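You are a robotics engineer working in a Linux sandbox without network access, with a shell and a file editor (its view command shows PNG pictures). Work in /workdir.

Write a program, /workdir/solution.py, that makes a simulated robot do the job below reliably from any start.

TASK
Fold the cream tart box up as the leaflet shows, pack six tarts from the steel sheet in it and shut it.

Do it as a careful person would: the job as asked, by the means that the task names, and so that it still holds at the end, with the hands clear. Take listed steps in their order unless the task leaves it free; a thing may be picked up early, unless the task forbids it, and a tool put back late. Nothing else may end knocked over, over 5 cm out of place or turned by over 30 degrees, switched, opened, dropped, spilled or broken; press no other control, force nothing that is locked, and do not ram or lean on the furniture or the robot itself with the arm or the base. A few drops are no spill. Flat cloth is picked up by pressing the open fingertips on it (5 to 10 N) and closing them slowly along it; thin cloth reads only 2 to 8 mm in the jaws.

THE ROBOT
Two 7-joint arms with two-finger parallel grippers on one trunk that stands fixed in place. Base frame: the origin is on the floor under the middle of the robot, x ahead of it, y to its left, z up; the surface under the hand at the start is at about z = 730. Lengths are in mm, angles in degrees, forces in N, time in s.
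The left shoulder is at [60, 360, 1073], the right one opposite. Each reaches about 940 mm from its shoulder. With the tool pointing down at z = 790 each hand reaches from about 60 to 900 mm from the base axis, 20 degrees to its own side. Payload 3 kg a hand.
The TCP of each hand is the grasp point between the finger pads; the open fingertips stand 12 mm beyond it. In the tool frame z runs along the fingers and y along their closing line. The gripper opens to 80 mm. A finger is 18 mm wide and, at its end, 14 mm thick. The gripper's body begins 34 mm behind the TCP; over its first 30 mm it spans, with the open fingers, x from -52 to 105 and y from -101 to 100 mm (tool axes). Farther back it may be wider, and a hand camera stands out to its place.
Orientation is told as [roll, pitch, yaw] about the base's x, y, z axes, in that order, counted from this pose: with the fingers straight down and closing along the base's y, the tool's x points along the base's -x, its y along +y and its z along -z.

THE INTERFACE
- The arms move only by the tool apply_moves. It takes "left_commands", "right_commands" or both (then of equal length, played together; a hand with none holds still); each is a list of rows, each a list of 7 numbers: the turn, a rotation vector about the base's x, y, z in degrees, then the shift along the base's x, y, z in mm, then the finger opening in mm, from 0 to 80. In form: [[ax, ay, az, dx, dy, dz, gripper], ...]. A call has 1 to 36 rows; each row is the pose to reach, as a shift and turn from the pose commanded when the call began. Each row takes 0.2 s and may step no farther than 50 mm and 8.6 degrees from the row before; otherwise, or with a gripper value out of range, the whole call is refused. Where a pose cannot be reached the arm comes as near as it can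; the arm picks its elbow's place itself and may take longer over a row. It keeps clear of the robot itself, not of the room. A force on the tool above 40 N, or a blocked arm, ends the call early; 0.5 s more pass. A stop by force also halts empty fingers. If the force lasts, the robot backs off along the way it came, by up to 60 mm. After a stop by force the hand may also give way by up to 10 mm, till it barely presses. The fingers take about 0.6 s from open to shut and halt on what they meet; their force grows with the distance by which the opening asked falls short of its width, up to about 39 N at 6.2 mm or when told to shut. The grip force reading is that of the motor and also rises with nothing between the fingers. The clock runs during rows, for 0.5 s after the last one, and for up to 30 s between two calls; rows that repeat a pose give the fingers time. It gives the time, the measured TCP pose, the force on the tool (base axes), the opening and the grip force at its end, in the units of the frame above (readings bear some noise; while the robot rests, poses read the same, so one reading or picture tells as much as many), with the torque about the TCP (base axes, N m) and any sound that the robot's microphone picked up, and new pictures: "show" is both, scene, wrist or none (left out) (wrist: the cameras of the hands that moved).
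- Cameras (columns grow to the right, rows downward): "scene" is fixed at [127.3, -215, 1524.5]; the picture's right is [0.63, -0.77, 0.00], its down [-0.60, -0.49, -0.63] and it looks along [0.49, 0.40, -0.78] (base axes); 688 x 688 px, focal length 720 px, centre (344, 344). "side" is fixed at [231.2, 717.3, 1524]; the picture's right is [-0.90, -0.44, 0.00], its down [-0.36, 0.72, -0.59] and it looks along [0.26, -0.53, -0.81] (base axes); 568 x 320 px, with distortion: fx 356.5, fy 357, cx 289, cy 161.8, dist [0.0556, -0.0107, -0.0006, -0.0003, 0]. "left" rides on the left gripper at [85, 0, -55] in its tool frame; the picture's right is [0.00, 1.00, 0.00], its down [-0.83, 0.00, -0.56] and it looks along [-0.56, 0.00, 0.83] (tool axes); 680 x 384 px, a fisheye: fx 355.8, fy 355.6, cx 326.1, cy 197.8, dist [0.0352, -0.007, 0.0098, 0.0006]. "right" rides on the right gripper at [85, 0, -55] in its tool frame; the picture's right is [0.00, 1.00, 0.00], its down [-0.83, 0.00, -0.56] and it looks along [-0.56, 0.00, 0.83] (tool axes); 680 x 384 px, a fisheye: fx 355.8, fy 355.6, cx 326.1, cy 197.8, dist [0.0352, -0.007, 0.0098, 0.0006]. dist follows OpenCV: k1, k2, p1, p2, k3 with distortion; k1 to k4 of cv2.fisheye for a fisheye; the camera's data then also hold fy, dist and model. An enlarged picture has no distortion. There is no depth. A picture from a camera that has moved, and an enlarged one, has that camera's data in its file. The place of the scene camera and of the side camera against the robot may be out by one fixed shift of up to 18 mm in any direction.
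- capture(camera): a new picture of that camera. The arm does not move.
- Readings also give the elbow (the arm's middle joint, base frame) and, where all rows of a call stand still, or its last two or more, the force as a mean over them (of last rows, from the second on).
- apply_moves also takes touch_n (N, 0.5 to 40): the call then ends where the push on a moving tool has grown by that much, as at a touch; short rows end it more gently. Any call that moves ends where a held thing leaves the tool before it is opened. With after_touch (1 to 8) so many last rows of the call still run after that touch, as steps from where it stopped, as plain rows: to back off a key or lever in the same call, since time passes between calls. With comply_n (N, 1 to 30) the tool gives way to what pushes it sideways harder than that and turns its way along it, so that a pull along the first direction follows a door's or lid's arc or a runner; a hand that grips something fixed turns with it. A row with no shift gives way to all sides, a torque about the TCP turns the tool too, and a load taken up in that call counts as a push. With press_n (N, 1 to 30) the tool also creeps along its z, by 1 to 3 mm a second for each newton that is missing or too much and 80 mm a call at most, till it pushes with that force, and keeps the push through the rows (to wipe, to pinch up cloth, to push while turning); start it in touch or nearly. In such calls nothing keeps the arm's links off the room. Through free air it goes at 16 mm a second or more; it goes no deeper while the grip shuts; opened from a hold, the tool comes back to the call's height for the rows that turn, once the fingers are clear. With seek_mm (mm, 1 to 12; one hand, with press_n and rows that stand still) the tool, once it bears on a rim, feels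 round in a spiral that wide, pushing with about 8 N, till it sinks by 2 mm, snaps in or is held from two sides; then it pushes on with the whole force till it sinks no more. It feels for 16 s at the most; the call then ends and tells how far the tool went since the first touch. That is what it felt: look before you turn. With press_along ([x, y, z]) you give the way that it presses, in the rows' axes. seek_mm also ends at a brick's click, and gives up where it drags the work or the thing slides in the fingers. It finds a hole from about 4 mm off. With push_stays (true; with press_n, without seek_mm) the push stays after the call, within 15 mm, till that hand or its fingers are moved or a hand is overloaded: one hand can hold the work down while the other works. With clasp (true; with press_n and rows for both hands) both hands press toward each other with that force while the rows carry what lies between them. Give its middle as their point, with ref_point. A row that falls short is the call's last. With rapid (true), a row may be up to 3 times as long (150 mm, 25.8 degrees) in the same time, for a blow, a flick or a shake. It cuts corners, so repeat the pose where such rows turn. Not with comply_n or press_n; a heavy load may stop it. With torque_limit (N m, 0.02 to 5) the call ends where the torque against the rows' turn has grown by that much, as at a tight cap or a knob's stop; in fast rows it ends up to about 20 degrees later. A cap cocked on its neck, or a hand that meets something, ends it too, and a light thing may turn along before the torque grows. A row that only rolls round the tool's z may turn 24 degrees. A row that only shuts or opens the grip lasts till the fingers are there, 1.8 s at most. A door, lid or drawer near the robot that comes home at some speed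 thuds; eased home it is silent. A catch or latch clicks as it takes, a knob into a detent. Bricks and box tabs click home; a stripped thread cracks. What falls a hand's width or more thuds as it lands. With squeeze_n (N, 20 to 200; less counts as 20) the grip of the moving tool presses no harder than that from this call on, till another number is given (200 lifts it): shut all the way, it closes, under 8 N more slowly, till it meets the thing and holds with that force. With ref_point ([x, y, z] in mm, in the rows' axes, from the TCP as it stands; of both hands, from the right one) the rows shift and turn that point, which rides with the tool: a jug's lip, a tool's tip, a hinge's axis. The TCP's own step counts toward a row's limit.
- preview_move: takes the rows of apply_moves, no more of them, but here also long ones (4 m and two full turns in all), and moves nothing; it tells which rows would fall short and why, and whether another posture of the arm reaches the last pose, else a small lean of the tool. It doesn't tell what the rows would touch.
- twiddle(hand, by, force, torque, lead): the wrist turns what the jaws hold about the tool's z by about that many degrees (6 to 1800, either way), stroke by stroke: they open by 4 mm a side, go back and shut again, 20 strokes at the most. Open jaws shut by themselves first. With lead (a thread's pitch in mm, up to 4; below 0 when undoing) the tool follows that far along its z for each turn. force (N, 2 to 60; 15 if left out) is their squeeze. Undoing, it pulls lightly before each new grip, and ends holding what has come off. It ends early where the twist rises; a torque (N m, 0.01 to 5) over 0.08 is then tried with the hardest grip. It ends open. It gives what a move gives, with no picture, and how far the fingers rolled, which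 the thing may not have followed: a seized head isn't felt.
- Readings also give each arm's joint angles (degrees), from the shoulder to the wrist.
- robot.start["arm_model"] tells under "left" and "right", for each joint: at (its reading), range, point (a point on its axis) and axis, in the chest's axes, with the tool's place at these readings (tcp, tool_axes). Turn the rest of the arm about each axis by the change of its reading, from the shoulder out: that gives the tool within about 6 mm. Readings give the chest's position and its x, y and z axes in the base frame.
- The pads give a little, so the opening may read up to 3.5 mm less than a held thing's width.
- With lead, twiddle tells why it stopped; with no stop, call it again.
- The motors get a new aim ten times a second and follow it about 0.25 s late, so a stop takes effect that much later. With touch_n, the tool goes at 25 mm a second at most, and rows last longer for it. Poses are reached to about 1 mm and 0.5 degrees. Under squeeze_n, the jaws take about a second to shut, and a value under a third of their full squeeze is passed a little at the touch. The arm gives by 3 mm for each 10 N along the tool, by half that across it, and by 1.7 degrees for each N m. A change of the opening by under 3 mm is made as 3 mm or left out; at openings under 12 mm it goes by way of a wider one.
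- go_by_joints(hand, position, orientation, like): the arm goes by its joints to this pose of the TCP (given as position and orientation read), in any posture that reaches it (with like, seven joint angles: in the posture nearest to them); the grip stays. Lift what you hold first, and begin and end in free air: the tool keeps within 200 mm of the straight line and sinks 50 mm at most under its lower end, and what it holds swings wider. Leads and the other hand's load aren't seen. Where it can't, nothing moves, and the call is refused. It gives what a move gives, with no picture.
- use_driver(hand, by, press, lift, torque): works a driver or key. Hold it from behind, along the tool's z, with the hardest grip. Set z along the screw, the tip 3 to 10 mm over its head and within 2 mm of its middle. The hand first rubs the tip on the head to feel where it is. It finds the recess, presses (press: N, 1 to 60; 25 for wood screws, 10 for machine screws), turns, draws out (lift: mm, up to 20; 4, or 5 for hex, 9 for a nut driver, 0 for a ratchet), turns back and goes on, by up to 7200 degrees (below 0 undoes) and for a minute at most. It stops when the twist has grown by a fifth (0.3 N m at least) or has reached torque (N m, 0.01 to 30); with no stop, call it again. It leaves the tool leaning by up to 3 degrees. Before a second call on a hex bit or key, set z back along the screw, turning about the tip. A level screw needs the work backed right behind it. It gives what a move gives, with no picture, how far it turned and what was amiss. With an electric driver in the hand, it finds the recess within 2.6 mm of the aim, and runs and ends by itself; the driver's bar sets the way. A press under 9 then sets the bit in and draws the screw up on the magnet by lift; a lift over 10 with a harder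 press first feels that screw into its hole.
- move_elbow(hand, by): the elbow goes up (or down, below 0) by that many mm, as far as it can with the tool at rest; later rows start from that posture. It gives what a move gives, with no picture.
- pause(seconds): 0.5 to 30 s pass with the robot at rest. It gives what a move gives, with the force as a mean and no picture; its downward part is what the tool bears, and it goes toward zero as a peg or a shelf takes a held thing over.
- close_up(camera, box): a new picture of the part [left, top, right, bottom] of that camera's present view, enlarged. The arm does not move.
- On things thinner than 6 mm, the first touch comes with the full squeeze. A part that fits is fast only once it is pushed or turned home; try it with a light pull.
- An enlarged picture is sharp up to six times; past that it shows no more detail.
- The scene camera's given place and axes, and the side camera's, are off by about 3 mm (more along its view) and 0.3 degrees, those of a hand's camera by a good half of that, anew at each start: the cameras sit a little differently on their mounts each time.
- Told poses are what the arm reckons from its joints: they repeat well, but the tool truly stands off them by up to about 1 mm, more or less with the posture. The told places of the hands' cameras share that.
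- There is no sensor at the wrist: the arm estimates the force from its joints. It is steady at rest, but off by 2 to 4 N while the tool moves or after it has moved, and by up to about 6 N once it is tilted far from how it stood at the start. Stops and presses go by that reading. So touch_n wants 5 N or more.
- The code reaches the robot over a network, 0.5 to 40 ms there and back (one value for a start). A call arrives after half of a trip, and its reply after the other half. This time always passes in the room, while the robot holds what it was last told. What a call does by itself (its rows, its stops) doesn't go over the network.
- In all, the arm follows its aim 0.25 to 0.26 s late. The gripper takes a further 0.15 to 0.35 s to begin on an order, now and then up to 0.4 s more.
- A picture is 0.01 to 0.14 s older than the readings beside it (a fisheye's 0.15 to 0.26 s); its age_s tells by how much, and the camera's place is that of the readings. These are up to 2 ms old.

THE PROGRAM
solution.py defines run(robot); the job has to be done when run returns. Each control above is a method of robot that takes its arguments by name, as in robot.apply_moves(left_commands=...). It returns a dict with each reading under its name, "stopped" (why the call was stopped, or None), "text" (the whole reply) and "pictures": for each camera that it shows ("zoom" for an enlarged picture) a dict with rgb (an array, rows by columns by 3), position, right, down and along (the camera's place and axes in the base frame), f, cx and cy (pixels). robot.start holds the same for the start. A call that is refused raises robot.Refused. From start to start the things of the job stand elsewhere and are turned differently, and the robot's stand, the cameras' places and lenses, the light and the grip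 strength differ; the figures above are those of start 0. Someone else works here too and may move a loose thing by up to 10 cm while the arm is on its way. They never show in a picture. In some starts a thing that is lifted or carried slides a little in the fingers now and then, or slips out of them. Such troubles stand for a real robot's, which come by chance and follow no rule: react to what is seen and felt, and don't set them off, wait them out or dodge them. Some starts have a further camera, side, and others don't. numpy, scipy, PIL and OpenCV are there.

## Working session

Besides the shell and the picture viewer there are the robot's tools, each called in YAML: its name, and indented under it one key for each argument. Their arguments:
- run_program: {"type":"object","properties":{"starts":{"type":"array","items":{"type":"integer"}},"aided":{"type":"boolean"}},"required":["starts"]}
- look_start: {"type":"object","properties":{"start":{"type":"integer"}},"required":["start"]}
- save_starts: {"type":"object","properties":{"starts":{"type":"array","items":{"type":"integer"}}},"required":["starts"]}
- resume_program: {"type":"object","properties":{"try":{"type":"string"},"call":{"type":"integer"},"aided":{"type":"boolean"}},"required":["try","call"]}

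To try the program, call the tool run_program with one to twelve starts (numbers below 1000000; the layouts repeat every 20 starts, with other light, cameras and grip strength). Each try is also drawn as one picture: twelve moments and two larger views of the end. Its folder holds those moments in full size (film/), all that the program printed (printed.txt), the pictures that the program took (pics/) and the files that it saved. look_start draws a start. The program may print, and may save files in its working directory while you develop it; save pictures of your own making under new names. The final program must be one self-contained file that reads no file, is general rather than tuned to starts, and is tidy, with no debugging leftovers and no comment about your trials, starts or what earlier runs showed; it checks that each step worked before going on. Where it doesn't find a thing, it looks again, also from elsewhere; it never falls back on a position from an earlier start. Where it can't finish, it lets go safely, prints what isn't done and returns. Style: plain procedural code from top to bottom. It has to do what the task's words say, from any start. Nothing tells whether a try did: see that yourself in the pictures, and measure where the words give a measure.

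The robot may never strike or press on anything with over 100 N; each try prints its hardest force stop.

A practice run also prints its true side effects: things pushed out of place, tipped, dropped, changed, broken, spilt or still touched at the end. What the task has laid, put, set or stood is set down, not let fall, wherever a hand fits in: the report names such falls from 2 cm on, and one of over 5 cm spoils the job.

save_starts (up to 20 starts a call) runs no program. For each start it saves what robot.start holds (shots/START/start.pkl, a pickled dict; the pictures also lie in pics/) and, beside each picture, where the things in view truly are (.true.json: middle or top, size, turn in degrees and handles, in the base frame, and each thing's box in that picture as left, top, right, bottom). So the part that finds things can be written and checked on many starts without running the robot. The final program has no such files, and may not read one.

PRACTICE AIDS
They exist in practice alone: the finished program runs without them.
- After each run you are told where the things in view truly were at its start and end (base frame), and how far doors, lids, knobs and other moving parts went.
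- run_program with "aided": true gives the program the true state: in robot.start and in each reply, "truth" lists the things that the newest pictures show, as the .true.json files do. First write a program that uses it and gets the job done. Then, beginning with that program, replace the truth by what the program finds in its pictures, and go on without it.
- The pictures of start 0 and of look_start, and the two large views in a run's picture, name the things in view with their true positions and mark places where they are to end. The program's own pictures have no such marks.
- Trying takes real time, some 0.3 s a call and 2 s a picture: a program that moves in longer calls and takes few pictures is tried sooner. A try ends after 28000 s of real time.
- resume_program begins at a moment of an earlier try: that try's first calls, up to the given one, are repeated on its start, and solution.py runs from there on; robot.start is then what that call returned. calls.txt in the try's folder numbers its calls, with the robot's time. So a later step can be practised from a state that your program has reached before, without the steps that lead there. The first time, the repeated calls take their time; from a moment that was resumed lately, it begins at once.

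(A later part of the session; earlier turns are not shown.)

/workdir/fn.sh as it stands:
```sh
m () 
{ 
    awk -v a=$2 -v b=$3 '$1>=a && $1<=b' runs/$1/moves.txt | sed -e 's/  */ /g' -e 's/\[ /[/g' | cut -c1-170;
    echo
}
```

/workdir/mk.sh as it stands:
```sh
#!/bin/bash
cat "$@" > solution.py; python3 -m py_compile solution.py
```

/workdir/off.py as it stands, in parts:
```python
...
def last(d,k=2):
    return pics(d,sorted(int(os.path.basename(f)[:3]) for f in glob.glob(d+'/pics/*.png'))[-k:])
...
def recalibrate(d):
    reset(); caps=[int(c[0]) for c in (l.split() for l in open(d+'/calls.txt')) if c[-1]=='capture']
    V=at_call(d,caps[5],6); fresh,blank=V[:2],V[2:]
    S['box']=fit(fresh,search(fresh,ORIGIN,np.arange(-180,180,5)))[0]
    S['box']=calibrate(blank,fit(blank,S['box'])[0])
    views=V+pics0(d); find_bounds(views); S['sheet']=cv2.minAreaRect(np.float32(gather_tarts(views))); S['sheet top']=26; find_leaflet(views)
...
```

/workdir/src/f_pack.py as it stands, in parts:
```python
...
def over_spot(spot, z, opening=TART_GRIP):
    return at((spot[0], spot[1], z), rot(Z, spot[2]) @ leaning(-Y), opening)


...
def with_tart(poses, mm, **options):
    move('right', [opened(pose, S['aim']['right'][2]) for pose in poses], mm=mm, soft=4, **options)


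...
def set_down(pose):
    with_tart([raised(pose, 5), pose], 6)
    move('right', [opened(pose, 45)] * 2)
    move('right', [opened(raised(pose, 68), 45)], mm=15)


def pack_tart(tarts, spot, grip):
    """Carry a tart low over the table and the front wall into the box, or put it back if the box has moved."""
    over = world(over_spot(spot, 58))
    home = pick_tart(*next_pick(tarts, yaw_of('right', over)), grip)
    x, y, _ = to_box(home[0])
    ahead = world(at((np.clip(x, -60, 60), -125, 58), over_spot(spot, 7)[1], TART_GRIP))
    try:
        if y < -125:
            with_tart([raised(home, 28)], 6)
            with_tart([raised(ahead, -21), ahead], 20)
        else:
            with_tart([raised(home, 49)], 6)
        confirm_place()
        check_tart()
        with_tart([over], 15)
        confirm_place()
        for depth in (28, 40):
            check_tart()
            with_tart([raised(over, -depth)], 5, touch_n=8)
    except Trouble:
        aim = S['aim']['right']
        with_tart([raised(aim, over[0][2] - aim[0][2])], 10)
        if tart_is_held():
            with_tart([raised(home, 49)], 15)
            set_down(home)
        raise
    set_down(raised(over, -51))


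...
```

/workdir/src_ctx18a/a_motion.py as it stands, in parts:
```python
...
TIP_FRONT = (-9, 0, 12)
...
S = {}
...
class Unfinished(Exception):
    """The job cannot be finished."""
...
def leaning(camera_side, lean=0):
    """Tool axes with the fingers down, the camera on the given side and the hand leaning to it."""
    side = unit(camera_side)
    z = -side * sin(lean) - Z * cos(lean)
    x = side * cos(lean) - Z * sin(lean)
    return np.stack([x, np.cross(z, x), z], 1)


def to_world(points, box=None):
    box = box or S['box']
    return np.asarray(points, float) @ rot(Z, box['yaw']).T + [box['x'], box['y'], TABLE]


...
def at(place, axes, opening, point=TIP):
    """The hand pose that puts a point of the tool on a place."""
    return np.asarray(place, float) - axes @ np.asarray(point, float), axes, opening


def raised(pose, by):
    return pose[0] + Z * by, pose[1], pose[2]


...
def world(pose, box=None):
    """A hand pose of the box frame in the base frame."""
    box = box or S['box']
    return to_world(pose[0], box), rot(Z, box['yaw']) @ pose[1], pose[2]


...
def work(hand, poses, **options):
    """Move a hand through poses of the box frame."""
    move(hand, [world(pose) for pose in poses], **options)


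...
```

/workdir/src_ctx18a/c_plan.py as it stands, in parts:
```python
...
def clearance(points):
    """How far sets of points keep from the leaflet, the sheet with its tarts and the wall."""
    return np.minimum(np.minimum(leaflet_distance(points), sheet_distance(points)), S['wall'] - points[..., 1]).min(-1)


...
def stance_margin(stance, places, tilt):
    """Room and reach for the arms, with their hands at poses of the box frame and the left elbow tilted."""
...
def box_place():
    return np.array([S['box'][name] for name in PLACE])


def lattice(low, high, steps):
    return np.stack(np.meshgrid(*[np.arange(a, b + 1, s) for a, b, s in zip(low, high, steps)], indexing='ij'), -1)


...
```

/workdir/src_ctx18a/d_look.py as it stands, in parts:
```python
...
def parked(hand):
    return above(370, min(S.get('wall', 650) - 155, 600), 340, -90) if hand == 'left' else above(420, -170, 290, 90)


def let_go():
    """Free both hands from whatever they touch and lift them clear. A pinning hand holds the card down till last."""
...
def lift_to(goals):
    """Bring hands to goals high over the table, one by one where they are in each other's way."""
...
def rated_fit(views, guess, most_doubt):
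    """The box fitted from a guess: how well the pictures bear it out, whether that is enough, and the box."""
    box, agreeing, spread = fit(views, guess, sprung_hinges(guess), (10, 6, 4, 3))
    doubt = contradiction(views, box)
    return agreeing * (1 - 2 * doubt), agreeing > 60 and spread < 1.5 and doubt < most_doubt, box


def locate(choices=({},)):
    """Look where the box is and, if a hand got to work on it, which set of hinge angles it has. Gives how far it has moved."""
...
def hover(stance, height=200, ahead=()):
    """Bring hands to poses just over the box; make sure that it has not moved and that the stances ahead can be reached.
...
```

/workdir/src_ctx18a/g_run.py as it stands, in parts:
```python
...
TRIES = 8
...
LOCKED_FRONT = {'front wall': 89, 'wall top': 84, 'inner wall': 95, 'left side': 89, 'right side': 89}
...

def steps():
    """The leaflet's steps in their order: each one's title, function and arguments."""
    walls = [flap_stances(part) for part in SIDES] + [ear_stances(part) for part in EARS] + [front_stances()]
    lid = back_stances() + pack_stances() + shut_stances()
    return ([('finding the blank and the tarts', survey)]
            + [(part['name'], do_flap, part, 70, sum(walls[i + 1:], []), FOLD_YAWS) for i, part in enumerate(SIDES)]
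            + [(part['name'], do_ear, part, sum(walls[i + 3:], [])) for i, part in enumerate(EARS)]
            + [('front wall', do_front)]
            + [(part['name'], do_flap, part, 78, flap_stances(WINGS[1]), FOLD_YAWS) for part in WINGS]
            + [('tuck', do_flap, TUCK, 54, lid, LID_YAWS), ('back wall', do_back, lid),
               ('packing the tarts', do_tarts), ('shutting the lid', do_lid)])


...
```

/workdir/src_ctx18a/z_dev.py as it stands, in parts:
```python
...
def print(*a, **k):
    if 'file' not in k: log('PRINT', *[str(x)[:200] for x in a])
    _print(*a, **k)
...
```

```bash
cd /workdir && cat runs/127_start*/printed.txt runs/133_start*/printed.txt | cut -c1-90 | sed 's/row [0-9]*/row N/' | sort | uniq -c | sort -rn; ls -d runs/*_start173 runs/*_start45; grep -l "slipped\|left the tool" runs/1[0-9][0-9]_*/printed.txt
```

```text
     23 The box is folded, packed and shut.
      6 Trouble: stopped in row N (left hand): the force on the tool passed its limit at 40 N (the
      4 Trouble: stopped in row N (left hand): the force on the tool passed its limit at 40 N (th
      2 Trouble: the box seems to have moved
      1 Trouble: the tart is not where it was seen
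      1 Trouble: stopped in row N (left hand): the force on the tool passed its limit at 46 N (the
      1 Trouble: stopped in row N (left hand): the force on the tool passed its limit at 45 N (the
      1 Trouble: stopped in row N (left hand): the force on the tool passed its limit at 43 N (the
      1 Trouble: stopped in row N (left hand): the force on the tool passed its limit at 42 N (the
      1 Trouble: another tart lies in the way of the fingers
      1 Trouble: a hand fell short of its aim
      1 Stopped: the lid is not shut
      1 Not done: shutting the lid
runs/100_start45
runs/105_start45
runs/106_start45
runs/120_start45
runs/123_start173
runs/100_start50/printed.txt
runs/105_start54/printed.txt
runs/106_start42/printed.txt
runs/106_start56/printed.txt
runs/120_start45/printed.txt
runs/123_start161/printed.txt
runs/123_start163/printed.txt
runs/123_start173/printed.txt
```

```bash
cd /workdir && for r in 120_start45 123_start161 123_start163 123_start173; do echo "=== $r"; sed -n '/STEP 12/,/STEP 13/p' runs/$r/log.txt | grep -v "     fit\|room\|located" | cut -c1-260 | head -40; done
```

```text
=== 120_start45
 434   887 STEP 12 do_tarts 
 440   894   tarts in [] out [[469.0, -156.0], [541.0, -167.0], [398.0, -145.0], [481.0, -84.0], [552.0, -95.0], [409.0, -72.0]] TRUE [[553.0, -94.0, 744.0], [409.0, -72.0, 744.0], [397.0, -145.0, 744.0], [470.0, -156.0, 744.0], [481.0, -83.0, 744.0], [542.0, 
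 440   894   spot [-47  27 -45]
 448   904    !! stopped in row 1 (right hand): the held thing left the tool; the commanded pose is now the measured one []
 475   937   tarts in [[-48.0, 26.0]] out [[469.0, -156.0], [541.0, -167.0], [398.0, -145.0], [481.0, -84.0], [552.0, -95.0]] TRUE [[384.0, 262.0, 743.0], [542.0, -167.0, 744.0], [397.0, -145.0, 744.0], [470.0, -156.0, 744.0], [481.0, -83.0, 744.0], [553.0, -9
 475   937   spot [ 0 27 45]
 483   947    !! stopped in row 1 (right hand): the held thing left the tool; the commanded pose is now the measured one []
 497   964   NOT HELD [[384.0, 262.0, 743.0], [437.0, 202.0, 743.0], [397.0, -145.0, 744.0], [470.0, -156.0, 744.0], [542.0, -167.0, 744.0], [553.0, -94.0, 744.0]]
 499   965   NOT HELD [[384.0, 262.0, 743.0], [437.0, 202.0, 743.0], [397.0, -145.0, 744.0], [470.0, -156.0, 744.0], [542.0, -167.0, 744.0], [553.0, -94.0, 744.0]]
 499   965 PRINT Trouble: the tart has slipped
 508   978   tarts in [[-13.0, -44.0], [-48.0, 26.0]] out [[470.0, -156.0], [541.0, -167.0], [398.0, -145.0], [552.0, -95.0]] TRUE [[384.0, 262.0, 743.0], [437.0, 202.0, 743.0], [397.0, -145.0, 744.0], [470.0, -156.0, 744.0], [542.0, -167.0, 744.0], [553.0, -9
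 508   978   spot [ 0 27 45]
 540  1018   tarts in [[-13.0, -44.0], [-48.0, 26.0], [-2.0, 26.0]] out [[469.0, -156.0], [541.0, -167.0], [398.0, -145.0]] TRUE [[384.0, 262.0, 743.0], [437.0, 202.0, 743.0], [429.0, 274.0, 743.0], [470.0, -156.0, 744.0], [542.0, -167.0, 744.0], [397.0, -145.
 540  1018   spot [47 27 45]
 547  1027    !! stopped in row 1 (right hand): the held thing left the tool; the commanded pose is now the measured one []
 570  1054   tarts in [[-13.0, -44.0], [-48.0, 26.0], [-1.0, 26.0], [46.0, 27.0]] out [[470.0, -156.0], [541.0, -167.0]] TRUE [[384.0, 262.0, 743.0], [437.0, 202.0, 743.0], [429.0, 274.0, 743.0], [475.0, 287.0, 743.0], [542.0, -167.0, 744.0], [470.0, -156.0, 7
 570  1054   spot [-49 -19  45]
 575  1060    !! stopped in row 1 (right hand): the held thing left the tool; the commanded pose is now the measured one []
 600  1090   tarts in [[-13.0, -43.0], [-50.0, -19.0], [-48.0, 26.0], [-1.0, 26.0], [46.0, 27.0]] out [[541.0, -167.0]] TRUE [[383.0, 262.0, 743.0], [436.0, 202.0, 743.0], [429.0, 274.0, 743.0], [474.0, 286.0, 743.0], [393.0, 217.0, 743.0], [542.0, -167.0, 744
 600  1090   spot [ 47 -22  45]
 608  1101    !! stopped in row 1 (right hand): the held thing left the tool; the commanded pose is now the measured one []
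 618  1115   NOT HELD [[383.0, 262.0, 743.0], [436.0, 202.0, 743.0], [429.0, 274.0, 743.0], [474.0, 286.0, 743.0], [393.0, 217.0, 743.0], [520.0, -80.0, 744.0]]
 620  1116   NOT HELD [[383.0, 262.0, 743.0], [436.0, 202.0, 743.0], [429.0, 274.0, 743.0], [474.0, 286.0, 743.0], [393.0, 217.0, 743.0], [520.0, -80.0, 744.0]]
 620  1116 PRINT Trouble: the tart has slipped
 629  1130   tarts in [[-13.0, -43.0], [-50.0, -19.0], [-48.0, 26.0], [-1.0, 26.0], [46.0, 27.0]] out [[520.0, -80.0]] TRUE [[383.0, 262.0, 743.0], [436.0, 202.0, 743.0], [429.0, 274.0, 743.0], [474.0, 286.0, 743.0], [393.0, 217.0, 743.0], [520.0, -80.0, 744.0
 629  1130   spot [ 47 -22  45]
 657  1163   tarts in [[-13.0, -43.0], [-50.0, -19.0], [47.0, -21.0], [-48.0, 26.0], [-1.0, 26.0], [46.0, 27.0]] out [] TRUE [[383.0, 262.0, 743.0], [436.0, 202.0, 743.0], [429.0, 274.0, 743.0], [474.0, 286.0, 743.0], [393.0, 217.0, 743.0], [488.0, 239.0, 743.
 657  1163 STEP 13 do_lid 
=== 123_start161
 424   857 STEP 12 packing the tarts
 430   863   tarts in [] out [[478.0, -55.0], [546.0, -29.0], [614.0, -3.0], [452.0, 14.0], [520.0, 40.0], [588.0, 66.0]] TRUE [[587.0, 66.0, 744.0], [451.0, 14.0, 744.0], [477.0, -55.0, 744.0], [545.0, -29.0, 744.0], [519.0, 40.0, 744.0], [613.0, -4.0, 744.0]
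 430   863   spot [-47  27 -45]
 438   873    !! stopped in row 1 (right hand): the held thing left the tool; the commanded pose is now the measured one []
 442   878    !! stopped in row 1 (right hand): the held thing left the tool; the commanded pose is now the measured one []
 466   904   tarts in [[-47.0, 26.0]] out [[478.0, -55.0], [546.0, -29.0], [614.0, -3.0], [452.0, 14.0], [520.0, 40.0]] TRUE [[425.0, 240.0, 743.0], [451.0, 14.0, 744.0], [477.0, -55.0, 744.0], [545.0, -29.0, 744.0], [519.0, 40.0, 744.0], [613.0, -4.0, 744.0]]
 466   904   spot [ 0 27 45]
 471   910    !! stopped in row 1 (right hand): the held thing left the tool; the commanded pose is now the measured one []
 495   936   tarts in [[-47.0, 26.0], [0.0, 27.0]] out [[478.0, -55.0], [546.0, -29.0], [614.0, -3.0], [452.0, 14.0]] TRUE [[425.0, 240.0, 743.0], [471.0, 254.0, 743.0], [477.0, -55.0, 744.0], [545.0, -29.0, 744.0], [451.0, 14.0, 744.0], [613.0, -4.0, 744.0]]
 495   936   spot [47 27 45]
 500   942    !! stopped in row 1 (right hand): the held thing left the tool; the commanded pose is now the measured one []
 524   969   tarts in [[-47.0, 26.0], [1.0, 27.0], [47.0, 27.0]] out [[478.0, -54.0], [546.0, -29.0], [614.0, -3.0]] TRUE [[425.0, 240.0, 743.0], [471.0, 254.0, 743.0], [516.0, 266.0, 743.0], [545.0, -29.0, 744.0], [477.0, -55.0, 744.0], [613.0, -4.0, 744.0]]
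 524   969   spot [-47 -22  45]
 535   982   NOT HELD [[425.0, 240.0, 743.0], [471.0, 254.0, 743.0], [516.0, 266.0, 743.0], [545.0, -29.0, 744.0], [477.0, -55.0, 744.0], [614.0, -3.0, 744.0]]
 537   982   NOT HELD [[425.0, 240.0, 743.0], [471.0, 254.0, 743.0], [516.0, 266.0, 743.0], [545.0, -29.0, 744.0], [477.0, -55.0, 744.0], [614.0, -3.0, 744.0]]
 537   982 PRINT Trouble: the tart has slipped
 546   996   tarts in [[-47.0, 26.0], [1.0, 27.0], [47.0, 27.0]] out [[478.0, -55.0], [546.0, -29.0], [614.0, -3.0]] TRUE [[425.0, 240.0, 743.0], [471.0, 254.0, 743.0], [516.0, 266.0, 743.0], [545.0, -29.0, 744.0], [477.0, -55.0, 744.0], [614.0, -3.0, 744.0]]
 546   996   spot [-47 -22  45]
 557  1009   NOT HELD [[425.0, 240.0, 743.0], [471.0, 254.0, 743.0], [516.0, 266.0, 743.0], [545.0, -29.0, 744.0], [477.0, -55.0, 744.0], [615.0, -2.0, 744.0]]
 559  1010   NOT HELD [[425.0, 240.0, 743.0], [471.0, 254.0, 743.0], [516.0, 266.0, 743.0], [545.0, -29.0, 744.0], [477.0, -55.0, 744.0], [615.0, -2.0, 744.0]]
 559  1010 PRINT Trouble: the tart has slipped
 567  1021   tarts in [[-47.0, 26.0], [1.0, 26.0], [47.0, 27.0]] out [[478.0, -55.0], [546.0, -30.0], [615.0, -3.0]] TRUE [[425.0, 240.0, 743.0], [471.0, 254.0, 743.0], [516.0, 266.0, 743.0], [545.0, -29.0, 744.0], [477.0, -55.0, 744.0], [615.0, -2.0, 744.0]]
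 567  1021   spot [-47 -22  45]
 578  1034   NOT HELD [[425.0, 240.0, 743.0], [471.0, 254.0, 743.0], [516.0, 266.0, 743.0], [545.0, -29.0, 744.0], [477.0, -55.0, 744.0], [615.0, -1.0, 744.0]]
 580  1035   NOT HELD [[425.0, 240.0, 743.0], [471.0, 254.0, 743.0], [516.0, 266.0, 743.0], [545.0, -29.0, 744.0], [477.0, -55.0, 744.0], [615.0, -1.0, 744.0]]
 580  1035 PRINT Trouble: the tart has slipped
 588  1046   tarts in [[-47.0, 26.0], [1.0, 27.0], [47.0, 27.0]] out [[478.0, -55.0], [546.0, -29.0], [616.0, -1.0]] TRUE [[425.0, 240.0, 743.0], [471.0, 254.0, 743.0], [516.0, 266.0, 743.0], [545.0, -29.0, 744.0], [477.0, -55.0, 744.0], [615.0, -1.0, 744.0]]
 588  1046   spot [-47 -22  45]
 599  1059   NOT HELD [[425.0, 240.0, 743.0], [471.0, 254.0, 743.0], [516.0, 266.0, 743.0], [545.0, -29.0, 744.0], [477.0, -55.0, 744.0], [616.0, -1.0, 744.0]]
 601  1060   NOT HELD [[425.0, 240.0, 743.0], [471.0, 254.0, 743.0], [516.0, 266.0, 743.0], [545.0, -29.0, 744.0], [477.0, -55.0, 744.0], [616.0, -1.0, 744.0]]
 601  1060 PRINT Trouble: the tart has slipped
 609  1071   tarts in [[-47.0, 26.0], [1.0, 27.0], [47.0, 27.0]] out [[478.0, -55.0], [546.0, -29.0], [616.0, 0.0]] TRUE [[425.0, 240.0, 743.0], [471.0, 254.0, 743.0], [516.0, 266.0, 743.0], [545.0, -29.0, 744.0], [477.0, -55.0, 744.0], [616.0, -1.0, 744.0]]
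 609  1071   spot [-47 -22  45]
 620  1084   NOT HELD [[425.0, 240.0, 743.0], [471.0, 254.0, 743.0], [516.0, 266.0, 743.0], [545.0, -29.0, 744.0], [477.0, -55.0, 744.0], [616.0, 0.0, 744.0]]
 622  1085   NOT HELD [[425.0, 240.0, 743.0], [471.0, 254.0, 743.0], [516.0, 266.0, 743.0], [545.0, -29.0, 744.0], [477.0, -55.0, 744.0], [616.0, 0.0, 744.0]]
 622  1085 PRINT Trouble: the tart has slipped
 631  1097   tarts in [[-47.0, 26.0], [0.0, 26.0], [46.0, 27.0]] out [[478.0, -55.0], [546.0, -29.0], [616.0, 1.0]] TRUE [[425.0, 240.0, 743.0], [471.0, 254.0, 743.0], [516.0, 266.0, 743.0], [545.0, -29.0, 744.0], [477.0, -55.0, 744.0], [616.0, 0.0, 744.0]]
 631  1097   spot [-47 -22  45]
 642  1110   NOT HELD [[425.0, 240.0, 743.0], [471.0, 254.0, 743.0], [516.0, 266.0, 743.0], [545.0, -29.0, 744.0], [477.0, -55.0, 744.0], [616.0, -1.0, 744.0]]
 644  1111   NOT HELD [[425.0, 240.0, 743.0], [471.0, 254.0, 743.0], [516.0, 266.0, 743.0], [545.0, -29.0, 744.0], [477.0, -55.0, 744.0], [616.0, -1.0, 744.0]]
=== 123_start163
 407   825 STEP 12 packing the tarts
 414   834   tarts in [] out [[399.0, -110.0], [326.0, -113.0], [472.0, -106.0], [395.0, -36.0], [323.0, -40.0], [468.0, -32.0]] TRUE [[473.0, -105.0, 744.0], [327.0, -112.0, 744.0], [400.0, -108.0, 744.0], [323.0, -38.0, 744.0], [396.0, -35.0, 744.0], [469.0,
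 414   834   spot [-47  27 -45]
 448   874   tarts in [[-47.0, 26.0]] out [[399.0, -109.0], [326.0, -113.0], [472.0, -106.0], [395.0, -35.0], [323.0, -39.0]] TRUE [[462.0, 210.0, 743.0], [327.0, -112.0, 744.0], [400.0, -108.0, 744.0], [323.0, -38.0, 744.0], [396.0, -35.0, 744.0], [473.0, -10
 448   874   spot [ 0 27 45]
 477   908   tarts in [[-46.0, 26.0], [-2.0, 27.0]] out [[399.0, -109.0], [326.0, -113.0], [472.0, -106.0], [323.0, -39.0]] TRUE [[462.0, 210.0, 743.0], [506.0, 223.0, 743.0], [400.0, -108.0, 744.0], [323.0, -38.0, 744.0], [473.0, -105.0, 744.0], [327.0, -112.
 477   908   spot [47 27 45]
 484   916    !! stopped in row 1 (right hand): the held thing left the tool; the commanded pose is now the measured one []
 507   942   tarts in [[-46.0, 26.0], [-1.0, 26.0], [46.0, 27.0]] out [[399.0, -110.0], [327.0, -113.0], [472.0, -106.0]] TRUE [[462.0, 210.0, 743.0], [506.0, 223.0, 743.0], [551.0, 236.0, 743.0], [473.0, -105.0, 744.0], [400.0, -108.0, 744.0], [327.0, -112.0,
 507   942   spot [-47 -22  45]
 514   951    !! stopped in row 1 (right hand): the held thing left the tool; the commanded pose is now the measured one []
 537   976   tarts in [[-48.0, -21.0], [-46.0, 26.0], [-0.0, 27.0], [46.0, 28.0]] out [[399.0, -109.0], [326.0, -113.0]] TRUE [[462.0, 210.0, 743.0], [506.0, 223.0, 743.0], [551.0, 236.0, 743.0], [474.0, 164.0, 743.0], [400.0, -108.0, 744.0], [327.0, -112.0, 7
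 537   976   spot [  0 -22  45]
 542   982    !! stopped in row 1 (right hand): the held thing left the tool; the commanded pose is now the measured one []
 567  1011   tarts in [[-47.0, -22.0], [-1.0, -22.0], [-46.0, 25.0], [-1.0, 26.0], [46.0, 27.0]] out [[327.0, -113.0]] TRUE [[462.0, 210.0, 743.0], [506.0, 223.0, 743.0], [551.0, 236.0, 743.0], [474.0, 164.0, 743.0], [520.0, 175.0, 743.0], [327.0, -112.0, 744.
 567  1011   spot [ 47 -22  45]
 580  1028    !! stopped in row 2 (right hand): the held thing left the tool; the commanded pose is now the measured one []
 585  1033   NOT HELD [[462.0, 210.0, 743.0], [506.0, 223.0, 743.0], [551.0, 236.0, 743.0], [474.0, 164.0, 743.0], [520.0, 175.0, 743.0], [326.0, -113.0, 744.0]]
 587  1034   NOT HELD [[462.0, 210.0, 743.0], [506.0, 223.0, 743.0], [551.0, 236.0, 743.0], [474.0, 164.0, 743.0], [520.0, 175.0, 743.0], [326.0, -113.0, 744.0]]
 587  1034 PRINT Trouble: the tart has slipped
 596  1047   tarts in [[-47.0, -22.0], [-1.0, -22.0], [-46.0, 26.0], [-1.0, 27.0], [46.0, 27.0]] out [[326.0, -114.0]] TRUE [[462.0, 210.0, 743.0], [506.0, 223.0, 743.0], [551.0, 236.0, 743.0], [474.0, 164.0, 743.0], [520.0, 175.0, 743.0], [326.0, -113.0, 744.
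 596  1047   spot [ 47 -22  45]
 629  1085   tarts in [[-46.0, -22.0], [-0.0, -22.0], [46.0, -21.0], [-46.0, 26.0], [-1.0, 27.0], [46.0, 27.0]] out [] TRUE [[462.0, 210.0, 743.0], [506.0, 223.0, 743.0], [551.0, 236.0, 743.0], [474.0, 164.0, 743.0], [520.0, 175.0, 743.0], [565.0, 188.0, 743.0
 629  1085 STEP 13 shutting the lid
=== 123_start173
 370   755 STEP 12 packing the tarts
 383   774   tarts in [] out [[365.0, -165.0], [392.0, -96.0], [432.0, -191.0], [500.0, -219.0], [459.0, -122.0], [526.0, -150.0]] TRUE [[364.0, -165.0, 744.0], [432.0, -192.0, 744.0], [391.0, -96.0, 744.0], [500.0, -218.0, 744.0], [527.0, -149.0, 744.0], [459
 383   774   spot [-47  27 -45]
 388   780    !! stopped in row 1 (right hand): the held thing left the tool; the commanded pose is now the measured one []
 410   806   tarts in [[-48.0, 27.0]] out [[500.0, -218.0], [432.0, -192.0], [365.0, -168.0], [526.0, -150.0], [459.0, -124.0]] TRUE [[474.0, 210.0, 743.0], [432.0, -192.0, 744.0], [364.0, -165.0, 744.0], [500.0, -218.0, 744.0], [527.0, -149.0, 744.0], [459.0,
 410   806   spot [ 0 27 45]
 443   846   tarts in [[-47.0, 27.0], [-3.0, 27.0]] out [[500.0, -219.0], [432.0, -192.0], [364.0, -167.0], [526.0, -150.0]] TRUE [[474.0, 210.0, 743.0], [517.0, 226.0, 743.0], [364.0, -165.0, 744.0], [500.0, -218.0, 744.0], [527.0, -149.0, 744.0], [432.0, -19
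 443   846   spot [47 27 45]
 448   852    !! stopped in row 1 (right hand): the held thing left the tool; the commanded pose is now the measured one []
 471   880   tarts in [[-47.0, 26.0], [-2.0, 27.0], [45.0, 27.0]] out [[500.0, -219.0], [432.0, -193.0], [364.0, -167.0]] TRUE [[474.0, 210.0, 743.0], [517.0, 226.0, 743.0], [561.0, 241.0, 743.0], [500.0, -218.0, 744.0], [364.0, -165.0, 744.0], [432.0, -192.0,
 471   880   spot [-47 -22  45]
 478   889    !! stopped in row 1 (right hand): the held thing left the tool; the commanded pose is now the measured one []
 499   913   tarts in [[-49.0, -22.0], [-48.0, 26.0], [-2.0, 27.0], [45.0, 27.0]] out [[500.0, -219.0], [432.0, -193.0]] TRUE [[474.0, 210.0, 743.0], [517.0, 226.0, 743.0], [561.0, 241.0, 743.0], [490.0, 163.0, 743.0], [432.0, -192.0, 744.0], [500.0, -218.0, 7
 499   913   spot [  0 -22  45]
 506   921    !! stopped in row 1 (right hand): the held thing left the tool; the commanded pose is now the measured one []
 528   946   tarts in [[-48.0, -22.0], [-3.0, -22.0], [-47.0, 27.0], [-2.0, 27.0], [46.0, 27.0]] out [[500.0, -219.0]] TRUE [[474.0, 210.0, 743.0], [517.0, 226.0, 743.0], [561.0, 241.0, 743.0], [490.0, 163.0, 743.0], [533.0, 179.0, 743.0], [500.0, -218.0, 744.
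 528   946   spot [ 47 -22  45]
 542   966   NOT HELD [[474.0, 210.0, 743.0], [517.0, 226.0, 743.0], [561.0, 241.0, 743.0], [490.0, 163.0, 743.0], [533.0, 179.0, 743.0], [506.0, 50.0, 740.0]]
 544   967   NOT HELD [[474.0, 210.0, 743.0], [517.0, 226.0, 743.0], [561.0, 241.0, 743.0], [490.0, 163.0, 743.0], [533.0, 179.0, 743.0], [506.0, 50.0, 740.0]]
 544   967 PRINT Trouble: the tart has slipped
 557   988   tarts in [[-48.0, -21.0], [-3.0, -21.0], [-47.0, 28.0], [-2.0, 28.0], [46.0, 28.0]] out [[503.0, 47.0]] TRUE [[474.0, 210.0, 743.0], [517.0, 226.0, 743.0], [561.0, 241.0, 743.0], [490.0, 163.0, 743.0], [533.0, 179.0, 743.0], [506.0, 50.0, 740.0]]
 557   988   spot [ 47 -22  45]
 577  1013 PRINT Trouble: the box seems to have moved
 590  1037   tarts in [[-49.0, -21.0], [-3.0, -21.0], [-47.0, 27.0], [-2.0, 28.0], [45.0, 28.0]] out [] TRUE [[476.0, 254.0, 743.0], [515.0, 278.0, 743.0], [555.0, 301.0, 743.0], [500.0, 210.0, 743.0], [540.0, 234.0, 743.0], [616.0, 197.0, 749.0]]
 604  1062   tarts in [[-48.0, -22.0], [-4.0, -23.0], [-47.0, 26.0], [-2.0, 27.0], [45.0, 26.0]] out [] TRUE [[476.0, 254.0, 743.0], [515.0, 278.0, 743.0], [555.0, 301.0, 743.0], [500.0, 210.0, 743.0], [540.0, 234.0, 743.0], [616.0, 197.0, 749.0]]
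 618  1087   tarts in [[-48.0, -22.0], [-3.0, -22.0], [-47.0, 27.0], [-1.0, 27.0], [45.0, 27.0]] out [] TRUE [[476.0, 254.0, 743.0], [515.0, 278.0, 743.0], [555.0, 301.0, 743.0], [500.0, 210.0, 743.0], [540.0, 234.0, 743.0], [616.0, 197.0, 749.0]]
 632  1112   tarts in [[-48.0, -23.0], [-2.0, -23.0], [-47.0, 26.0], [-1.0, 26.0], [46.0, 26.0]] out [] TRUE [[476.0, 254.0, 743.0], [515.0, 278.0, 743.0], [555.0, 301.0, 743.0], [500.0, 210.0, 743.0], [540.0, 234.0, 743.0], [616.0, 197.0, 749.0]]
 648  1139   tarts in [[-48.0, -22.0], [-3.0, -22.0], [-47.0, 27.0], [-2.0, 28.0], [45.0, 27.0]] out [] TRUE [[476.0, 254.0, 743.0], [515.0, 278.0, 743.0], [555.0, 301.0, 743.0], [500.0, 210.0, 743.0], [540.0, 234.0, 743.0], [616.0, 197.0, 749.0]]
 662  1164   tarts in [[-48.0, -22.0], [-3.0, -22.0], [-47.0, 27.0], [-2.0, 27.0], [45.0, 27.0]] out [] TRUE [[476.0, 254.0, 743.0], [515.0, 278.0, 743.0], [555.0, 301.0, 743.0], [500.0, 210.0, 743.0], [540.0, 234.0, 743.0], [616.0, 197.0, 749.0]]
 678  1191   tarts in [[-49.0, -23.0], [-4.0, -23.0], [-2.0, 26.0], [45.0, 27.0], [-47.0, 26.0]] out [] TRUE [[476.0, 254.0, 743.0], [515.0, 278.0, 743.0], [555.0, 301.0, 743.0], [500.0, 210.0, 743.0], [540.0, 234.0, 743.0], [616.0, 197.0, 749.0]]
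 679  1193 PRINT Stopped: not all six tarts are packed
 679  1193 PRINT Not done: packing the tarts, shutting the lid
```

```bash
cd /workdir && . ./fn.sh; m 123_start173 528 582; awk '$1>=557 && $1<=590' runs/123_start173/log.txt | cut -c1-200
```

```text
529 950.0 go L [-33.2 363. 340. ] F [0.1 1.7 0.3] g79.7/0.0 tl 2 ey 312 | R* [-169.3 -384.3 45.2] F [-1.2 0.5 -0.4] g50.2/0.0 tl -1 ey -299 | 
531 951.6 pick_tart L [-33.3 363. 340. ] F [0.3 1.6 0.3] g79.7/0.1 tl 2 ey 312 | R* [-168.4 -383.9 8.4] F [0.2 -0.2 0.7] g50.2/0.0 tl -0 ey -291 | 
532 952.3 pick_tart L [-33.3 363. 340. ] F [0.3 1.5 0.2] g79.7/0.0 tl 2 ey 312 | R* [-168.2 -383.9 8.7] F [0.2 -0.2 0.7] g50.2/0.0 tl -0 ey -291 | 
533 953.5 with_tart L [-33.3 363. 340. ] F [0.2 1.5 0.1] g79.7/0.0 tl 2 ey 312 | R* [-168.3 -383.9 8.8] F [0.5 -0.2 0.7] g37.7/3.4 tl -0 ey -291 | 
535 956.6 pick_tart L [-33.3 363. 340. ] F [0.3 1.4 0.2] g79.7/0.1 tl 2 ey 312 | R* [-168.3 -383.9 8.8] F [0.2 -0.2 0.7] g50.4/0.1 tl -0 ey -291 | 
536 958.4 with_tart L [-33.3 363. 340. ] F [0.2 1.3 0.2] g79.7/0.0 tl 2 ey 312 | R* [-168.3 -383.9 8.7] F [0.4 -0.1 0.6] g39.6/0.0 tl -0 ey -291 | 
538 961.9 with_tart L [-33.3 363. 340. ] F [0.2 1.6 0.1] g79.7/0.1 tl 2 ey 312 | R* [-168. -384. 37.2] F [-0.3 -1. -0.1] g39.6/0.3 tl -0 ey -299 | 
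539 965.8 with_tart L [-33.3 363. 340. ] F [-0.3 0.3 0.9] g79.7/0.1 tl 2 ey 312 | R* [-60.5 -124.4 57.8] F [0.1 -0.1 -0.1] g39.6/0.1 tl 1 ey -191 | 
543 966.8 with_tart L [-33.3 363. 340. ] F [-0.2 0.3 1. ] g79.7/0.1 tl 2 ey 312 | R* [-60.4 -124.5 57.6] F [-0.1 -0.2 -0.2] g39.6/0.1 tl 1 ey -191 | 
545 968.7 let_go L* [-33.2 363. 340. ] F [-0.4 0.1 0.7] g79.7/0.0 tl 2 ey 312 | R* [-60.1 -124.3 90.5] F [0.3 0.9 -0.1] g39.6/0.0 tl -0 ey -199 | 
546 972.2 go L* [47.7 194.8 280. ] F [-0.4 -0.3 -0.4] g79.7/0.1 tl -3 ey 345 | R* [-45.1 -57.9 279.7] F [-0.7 -0.2 0. ] g79.7/0.1 tl -3 ey -207 | 
549 976.4 go L* [-33.9 363.7 339.5] F [-0.3 -1.1 0.5] g79.7/0.0 tl 2 ey 313 | R* [-223.2 -372.6 250. ] F [0.1 -0.4 -0.5] g79.7/0.1 tl 7 ey -402 | 
552 981.6 go L* [-34.4 363.8 340.1] F [0. 0.6 1.4] g79.7/0.0 tl 2 ey 313 | R* [-0.3 -0.2 219.7] F [-1.3 0. -0.9] g79.7/0.1 tl 8 ey -177 | 
555 986.5 go L* [-34.2 363.9 340. ] F [-0.1 0.1 1.1] g79.7/0.2 tl 2 ey 313 | R* [-228.2 -295.6 279.4] F [-0.7 -1. -0.5] g79.7/0.1 tl 4 ey -394 | 
558 993.5 go L [-34.3 364. 340. ] F [-0.7 -0.5 -0.2] g79.7/0.0 tl 2 ey 313 | R* [-74.7 -134.2 44.4] F [-0.5 0.8 1. ] g49.7/0.0 tl 6 ey -217 | 
560 995.3 pick_tart L [-34.1 363.9 340. ] F [-0.4 -0.6 -0.5] g79.7/0.1 tl 2 ey 313 | R* [-69.1 -135.7 8.8] F [0. -0.9 0.1] g49.7/0.0 tl 6 ey -205 | 
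561 996.0 pick_tart L [-34.2 363.9 340. ] F [-0.4 -0.7 -0.4] g79.7/0.0 tl 2 ey 313 | R* [-69. -135.9 9.1] F [0.1 -1. 0.2] g49.7/0.1 tl 6 ey -206 | 
562 997.1 with_tart L [-34.2 363.9 340. ] F [-0.5 -0.7 -0.7] g79.7/0.1 tl 2 ey 313 | R* [-69. -135.9 9.2] F [0.1 -1. 0.3] g39.8/0.0 tl 6 ey -206 | 
564 1000.6 with_tart L [-34.1 363.8 340. ] F [-0.6 -0.6 -0.7] g79.7/0.0 tl 2 ey 313 | R* [-69.3 -136.5 37.4] F [-0.6 0.2 -0.6] g39.8/0.8 tl 6 ey -212 | 
565 1001.8 with_tart L [-34.2 363.9 340. ] F [-0.8 -1.7 -0.7] g79.7/0.0 tl 2 ey 313 | R* [-60.1 -126. 58.3] F [-0.1 -1. -1.5] g39.8/0.5 tl 6 ey -211 | 
569 1004.5 with_tart L [-34.3 363.8 340.1] F [-0.8 -1.8 -0.4] g79.7/0.1 tl 2 ey 313 | R* [45.9 -22.5 57.8] F [-0.6 -0.7 0.3] g39.6/0.1 tl 9 ey -147 | 
572 1005.5 with_tart L [-34.2 363.9 340. ] F [-0.7 -1.7 -0.5] g79.7/0.0 tl 2 ey 313 | R* [46.2 -22.7 58.2] F [-0.6 -0.6 0.3] g39.6/0.0 tl 9 ey -148 | 
574 1008.2 with_tart L [-34.1 364. 339.9] F [-0.7 -1.4 0. ] g79.7/0.1 tl 2 ey 313 | R* [-68.7 -136. 58.7] F [0.9 0.3 -1.1] g39.6/0.0 tl 6 ey -220 | 
575 1010.5 with_tart L [-34.2 363.9 340. ] F [-0.7 -1.6 0. ] g79.7/0.2 tl 2 ey 313 | R* [-69.5 -136.5 9.1] F [0. -0.8 0.7] g39.6/0.1 tl 6 ey -206 | 
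576 1011.8 set_down L [-34.2 363.9 340. ] F [-0.9 -1.5 -0.1] g79.7/0.1 tl 2 ey 313 | R* [-69.4 -136.6 9.2] F [0.2 -0.4 0.6] g44.6/0.0 tl 7 ey -206 | 
577 1013.3 set_down L [-34.1 363.9 340. ] F [-0.3 -1.5 -0.2] g79.7/0.0 tl 2 ey 313 | R* [-69.3 -136.1 77.5] F [-1. 0.9 -1.2] g44.6/0.1 tl 6 ey -224 | 
578 1015.1 let_go L* [-34.2 363.9 340. ] F [-0.3 -1.4 0. ] g79.7/0.1 tl 2 ey 313 | R* [-69.5 -135.9 89.3] F [-1.1 -0.3 -0.9] g44.6/0.0 tl 6 ey -227 | 
579 1018.6 go L* [48.4 195.3 280. ] F [0. 0. 0.2] g79.7/0.0 tl -3 ey 344 | R* [-44.9 -58.6 280.2] F [0.1 -0.4 -0.2] g79.9/0.0 tl 3 ey -224 | 
582 1022.8 go L* [5.5 319.3 339.8] F [1. -0.5 -0.2] g79.7/0.1 tl 2 ey 311 | R* [-322.2 -366. 250.5] F [0.6 0.6 -0.8] g79.9/0.0 tl 3 ey -379 | 

 557   988   tarts in [[-48.0, -21.0], [-3.0, -21.0], [-47.0, 28.0], [-2.0, 28.0], [46.0, 28.0]] out [[503.0, 47.0]] TRUE [[474.0, 210.0, 743.0], [517.0, 226.0, 743.0], [561.0, 241.0, 743.0], [490.0, 
 557   988   spot [ 47 -22  45]
 557   988   room [10.  1.] 10
 567  1002      fit (527.0 197.0 19.9)  n 314 spread 0.41 contra 0.03
 567  1002      fit hover 2.5
 568  1002      fit held True
 573  1006      fit held True
 577  1013 PRINT Trouble: the box seems to have moved
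 581  1019      fit (553.5 208.8 29.9)  n 47 spread 2.35 contra 0.76
 581  1019      fit (530.8 253.0 31.2)  n 261 spread 0.55 contra 0.03
 581  1019   located moved 65.6 (530.8 253.0 31.2) ls=89 lbe=86 lfe=86 rs=89 rbe=86 rfe=86 fw=89 wt=84 iw=95 lw=91 rw=92 tuck=68 bw=37 lid=3 | TRUE (530 254 31 t0) fw=89 wt=85 lfe=90 iw=94 ls=89 lw=92
 590  1037   tarts in [[-49.0, -21.0], [-3.0, -21.0], [-47.0, 27.0], [-2.0, 28.0], [45.0, 28.0]] out [] TRUE [[476.0, 254.0, 743.0], [515.0, 278.0, 743.0], [555.0, 301.0, 743.0], [500.0, 210.0, 743.0]
```

```bash
cd /workdir && python3 - <<'EOF'
p='/workdir/src/f_pack.py'
s=open(p).read()
def rep(a,b):
    global s
    assert s.count(a)==1,a
    s=s.replace(a,b)
rep("over = world(over_spot(spot, 58))","over = world(over_spot(spot, 61))")
rep("-125, 58), over_spot","-125, 61), over_spot")
rep("[raised(ahead, -21), ahead]","[raised(ahead, -24), ahead]")
rep("with_tart([raised(home, 49)], 6)","with_tart([raised(home, 52)], 6)")
rep("with_tart([raised(home, 49)], 15)","with_tart([raised(home, 52)], 15)")
rep("for depth in (28, 40):","for depth in (31, 43):")
rep("set_down(raised(over, -51))","set_down(raised(over, -54))")
s+='''

def push_needed():
    """How far the box has to go along its x to stand wholly on the table, as far as there is room."""
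    pushes = np.arange(0, 81, 5)
    points = to_world(lattice((-95, -80, 0), (95, 80, 0), (38, 40, 1)).reshape(-1, 3) + pushes[:, None, None] * X)
    return pushes[np.minimum(clearance(points), points[..., 0].min(1) - S['edge']).clip(max=10).argmax()]


def beside_box(push, z):
    return at((push - 93, 0, z), leaning(-X), 80, TIP_FRONT)


def push_box(by):
    """Push the shut box away from the table's edge with the open fingers."""
    lift_to({'left': parked('left')})
    hover({'right': beside_box(-12, 85)})
    work('right', [beside_box(-12, 20)], mm=15)
    work('right', [beside_box(by, 20), beside_box(by - 12, 20)], mm=5)
    x, y, _ = to_world(by * X)
    S['box'] = {**S['box'], 'x': x, 'y': y}
'''
open(p,'w').write(s)
p='/workdir/src/g_run.py'
s=open(p).read()
rep('''def steps():''','''def do_edge():
    for _ in range(TRIES):
        if push_needed() < 15:
            return
        try:
            push_box(push_needed())
        except Trouble as trouble:
            print('Trouble:', trouble)
        let_go()
        locate()
    raise Unfinished("the box still overhangs the table's edge")


def steps():''')
rep("('shutting the lid', do_lid)])","('shutting the lid', do_lid),\n               (\"setting the box back from the table's edge\", do_edge)])")
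open(p,'w').write(s)
EOF
cat > t18c.py <<'EOF'
from off import *
ends={1012:(525,202,21),1014:(479,210,4),1018:(469,224,12),1019:(461,166,2),1015:(445,242,14),1022:(436,247,14)}
for s,(x,y,yaw) in ends.items():
    d='runs/133_start%d'%s; recalibrate(d); S['sheet top']=10
    S['box']={'x':x,'y':y,'yaw':yaw,**LOCKED_FRONT,'left back ear':86,'right back ear':86,'left front ear':86,'right front ear':86,'left wing':91,'right wing':91,'tuck':66,'back wall':88,'lid':92}
    by=push_needed()
    print(s,'edge',S['edge'],'corner',to_world([(-93,-78,0),(-93,78,0)])[:,0].min().round(),'push',by,'margins',[stance_margin({'right':beside_box(p,z)},[box_place()],0).round()[0] for p,z in ((-12,85),(-12,20),(by,20))])
    V=last(d); S['at work']=False
    print('   ',rated_fit(V,S['box'],0.15)[:2])
EOF
python3 t18c.py
```

```text
1012 edge 238.0 corner 410.0 push 0 margins [np.float64(80.0), np.float64(78.0), np.float64(78.0)]
    (np.float64(486.0), np.True_)
1014 edge 390.0 corner 381.0 push 25 margins [np.float64(60.0), np.float64(60.0), np.float64(63.0)]
    (np.float64(378.0), np.True_)
1018 edge 338.0 corner 362.0 push 0 margins [np.float64(62.0), np.float64(62.0), np.float64(63.0)]
    (np.float64(436.0), np.True_)
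1019 edge 386.0 corner 365.0 push 35 margins [np.float64(53.0), np.float64(53.0), np.float64(62.0)]
    (np.float64(353.0), np.True_)
1015 edge 234.0 corner 336.0 push 0 margins [np.float64(67.0), np.float64(67.0), np.float64(68.0)]
    (np.float64(475.0), np.True_)
1022 edge 238.0 corner 327.0 push 0 margins [np.float64(64.0), np.float64(61.0), np.float64(64.0)]
    (np.float64(418.0), np.True_)
```

```bash
cd /workdir && ./mk.sh src/[a-g]_*.py && cp -r src src_ctx18b; python3 -m pyflakes solution.py 2>&1 | head
```

```text
python3.13: No module named pyflakes
```

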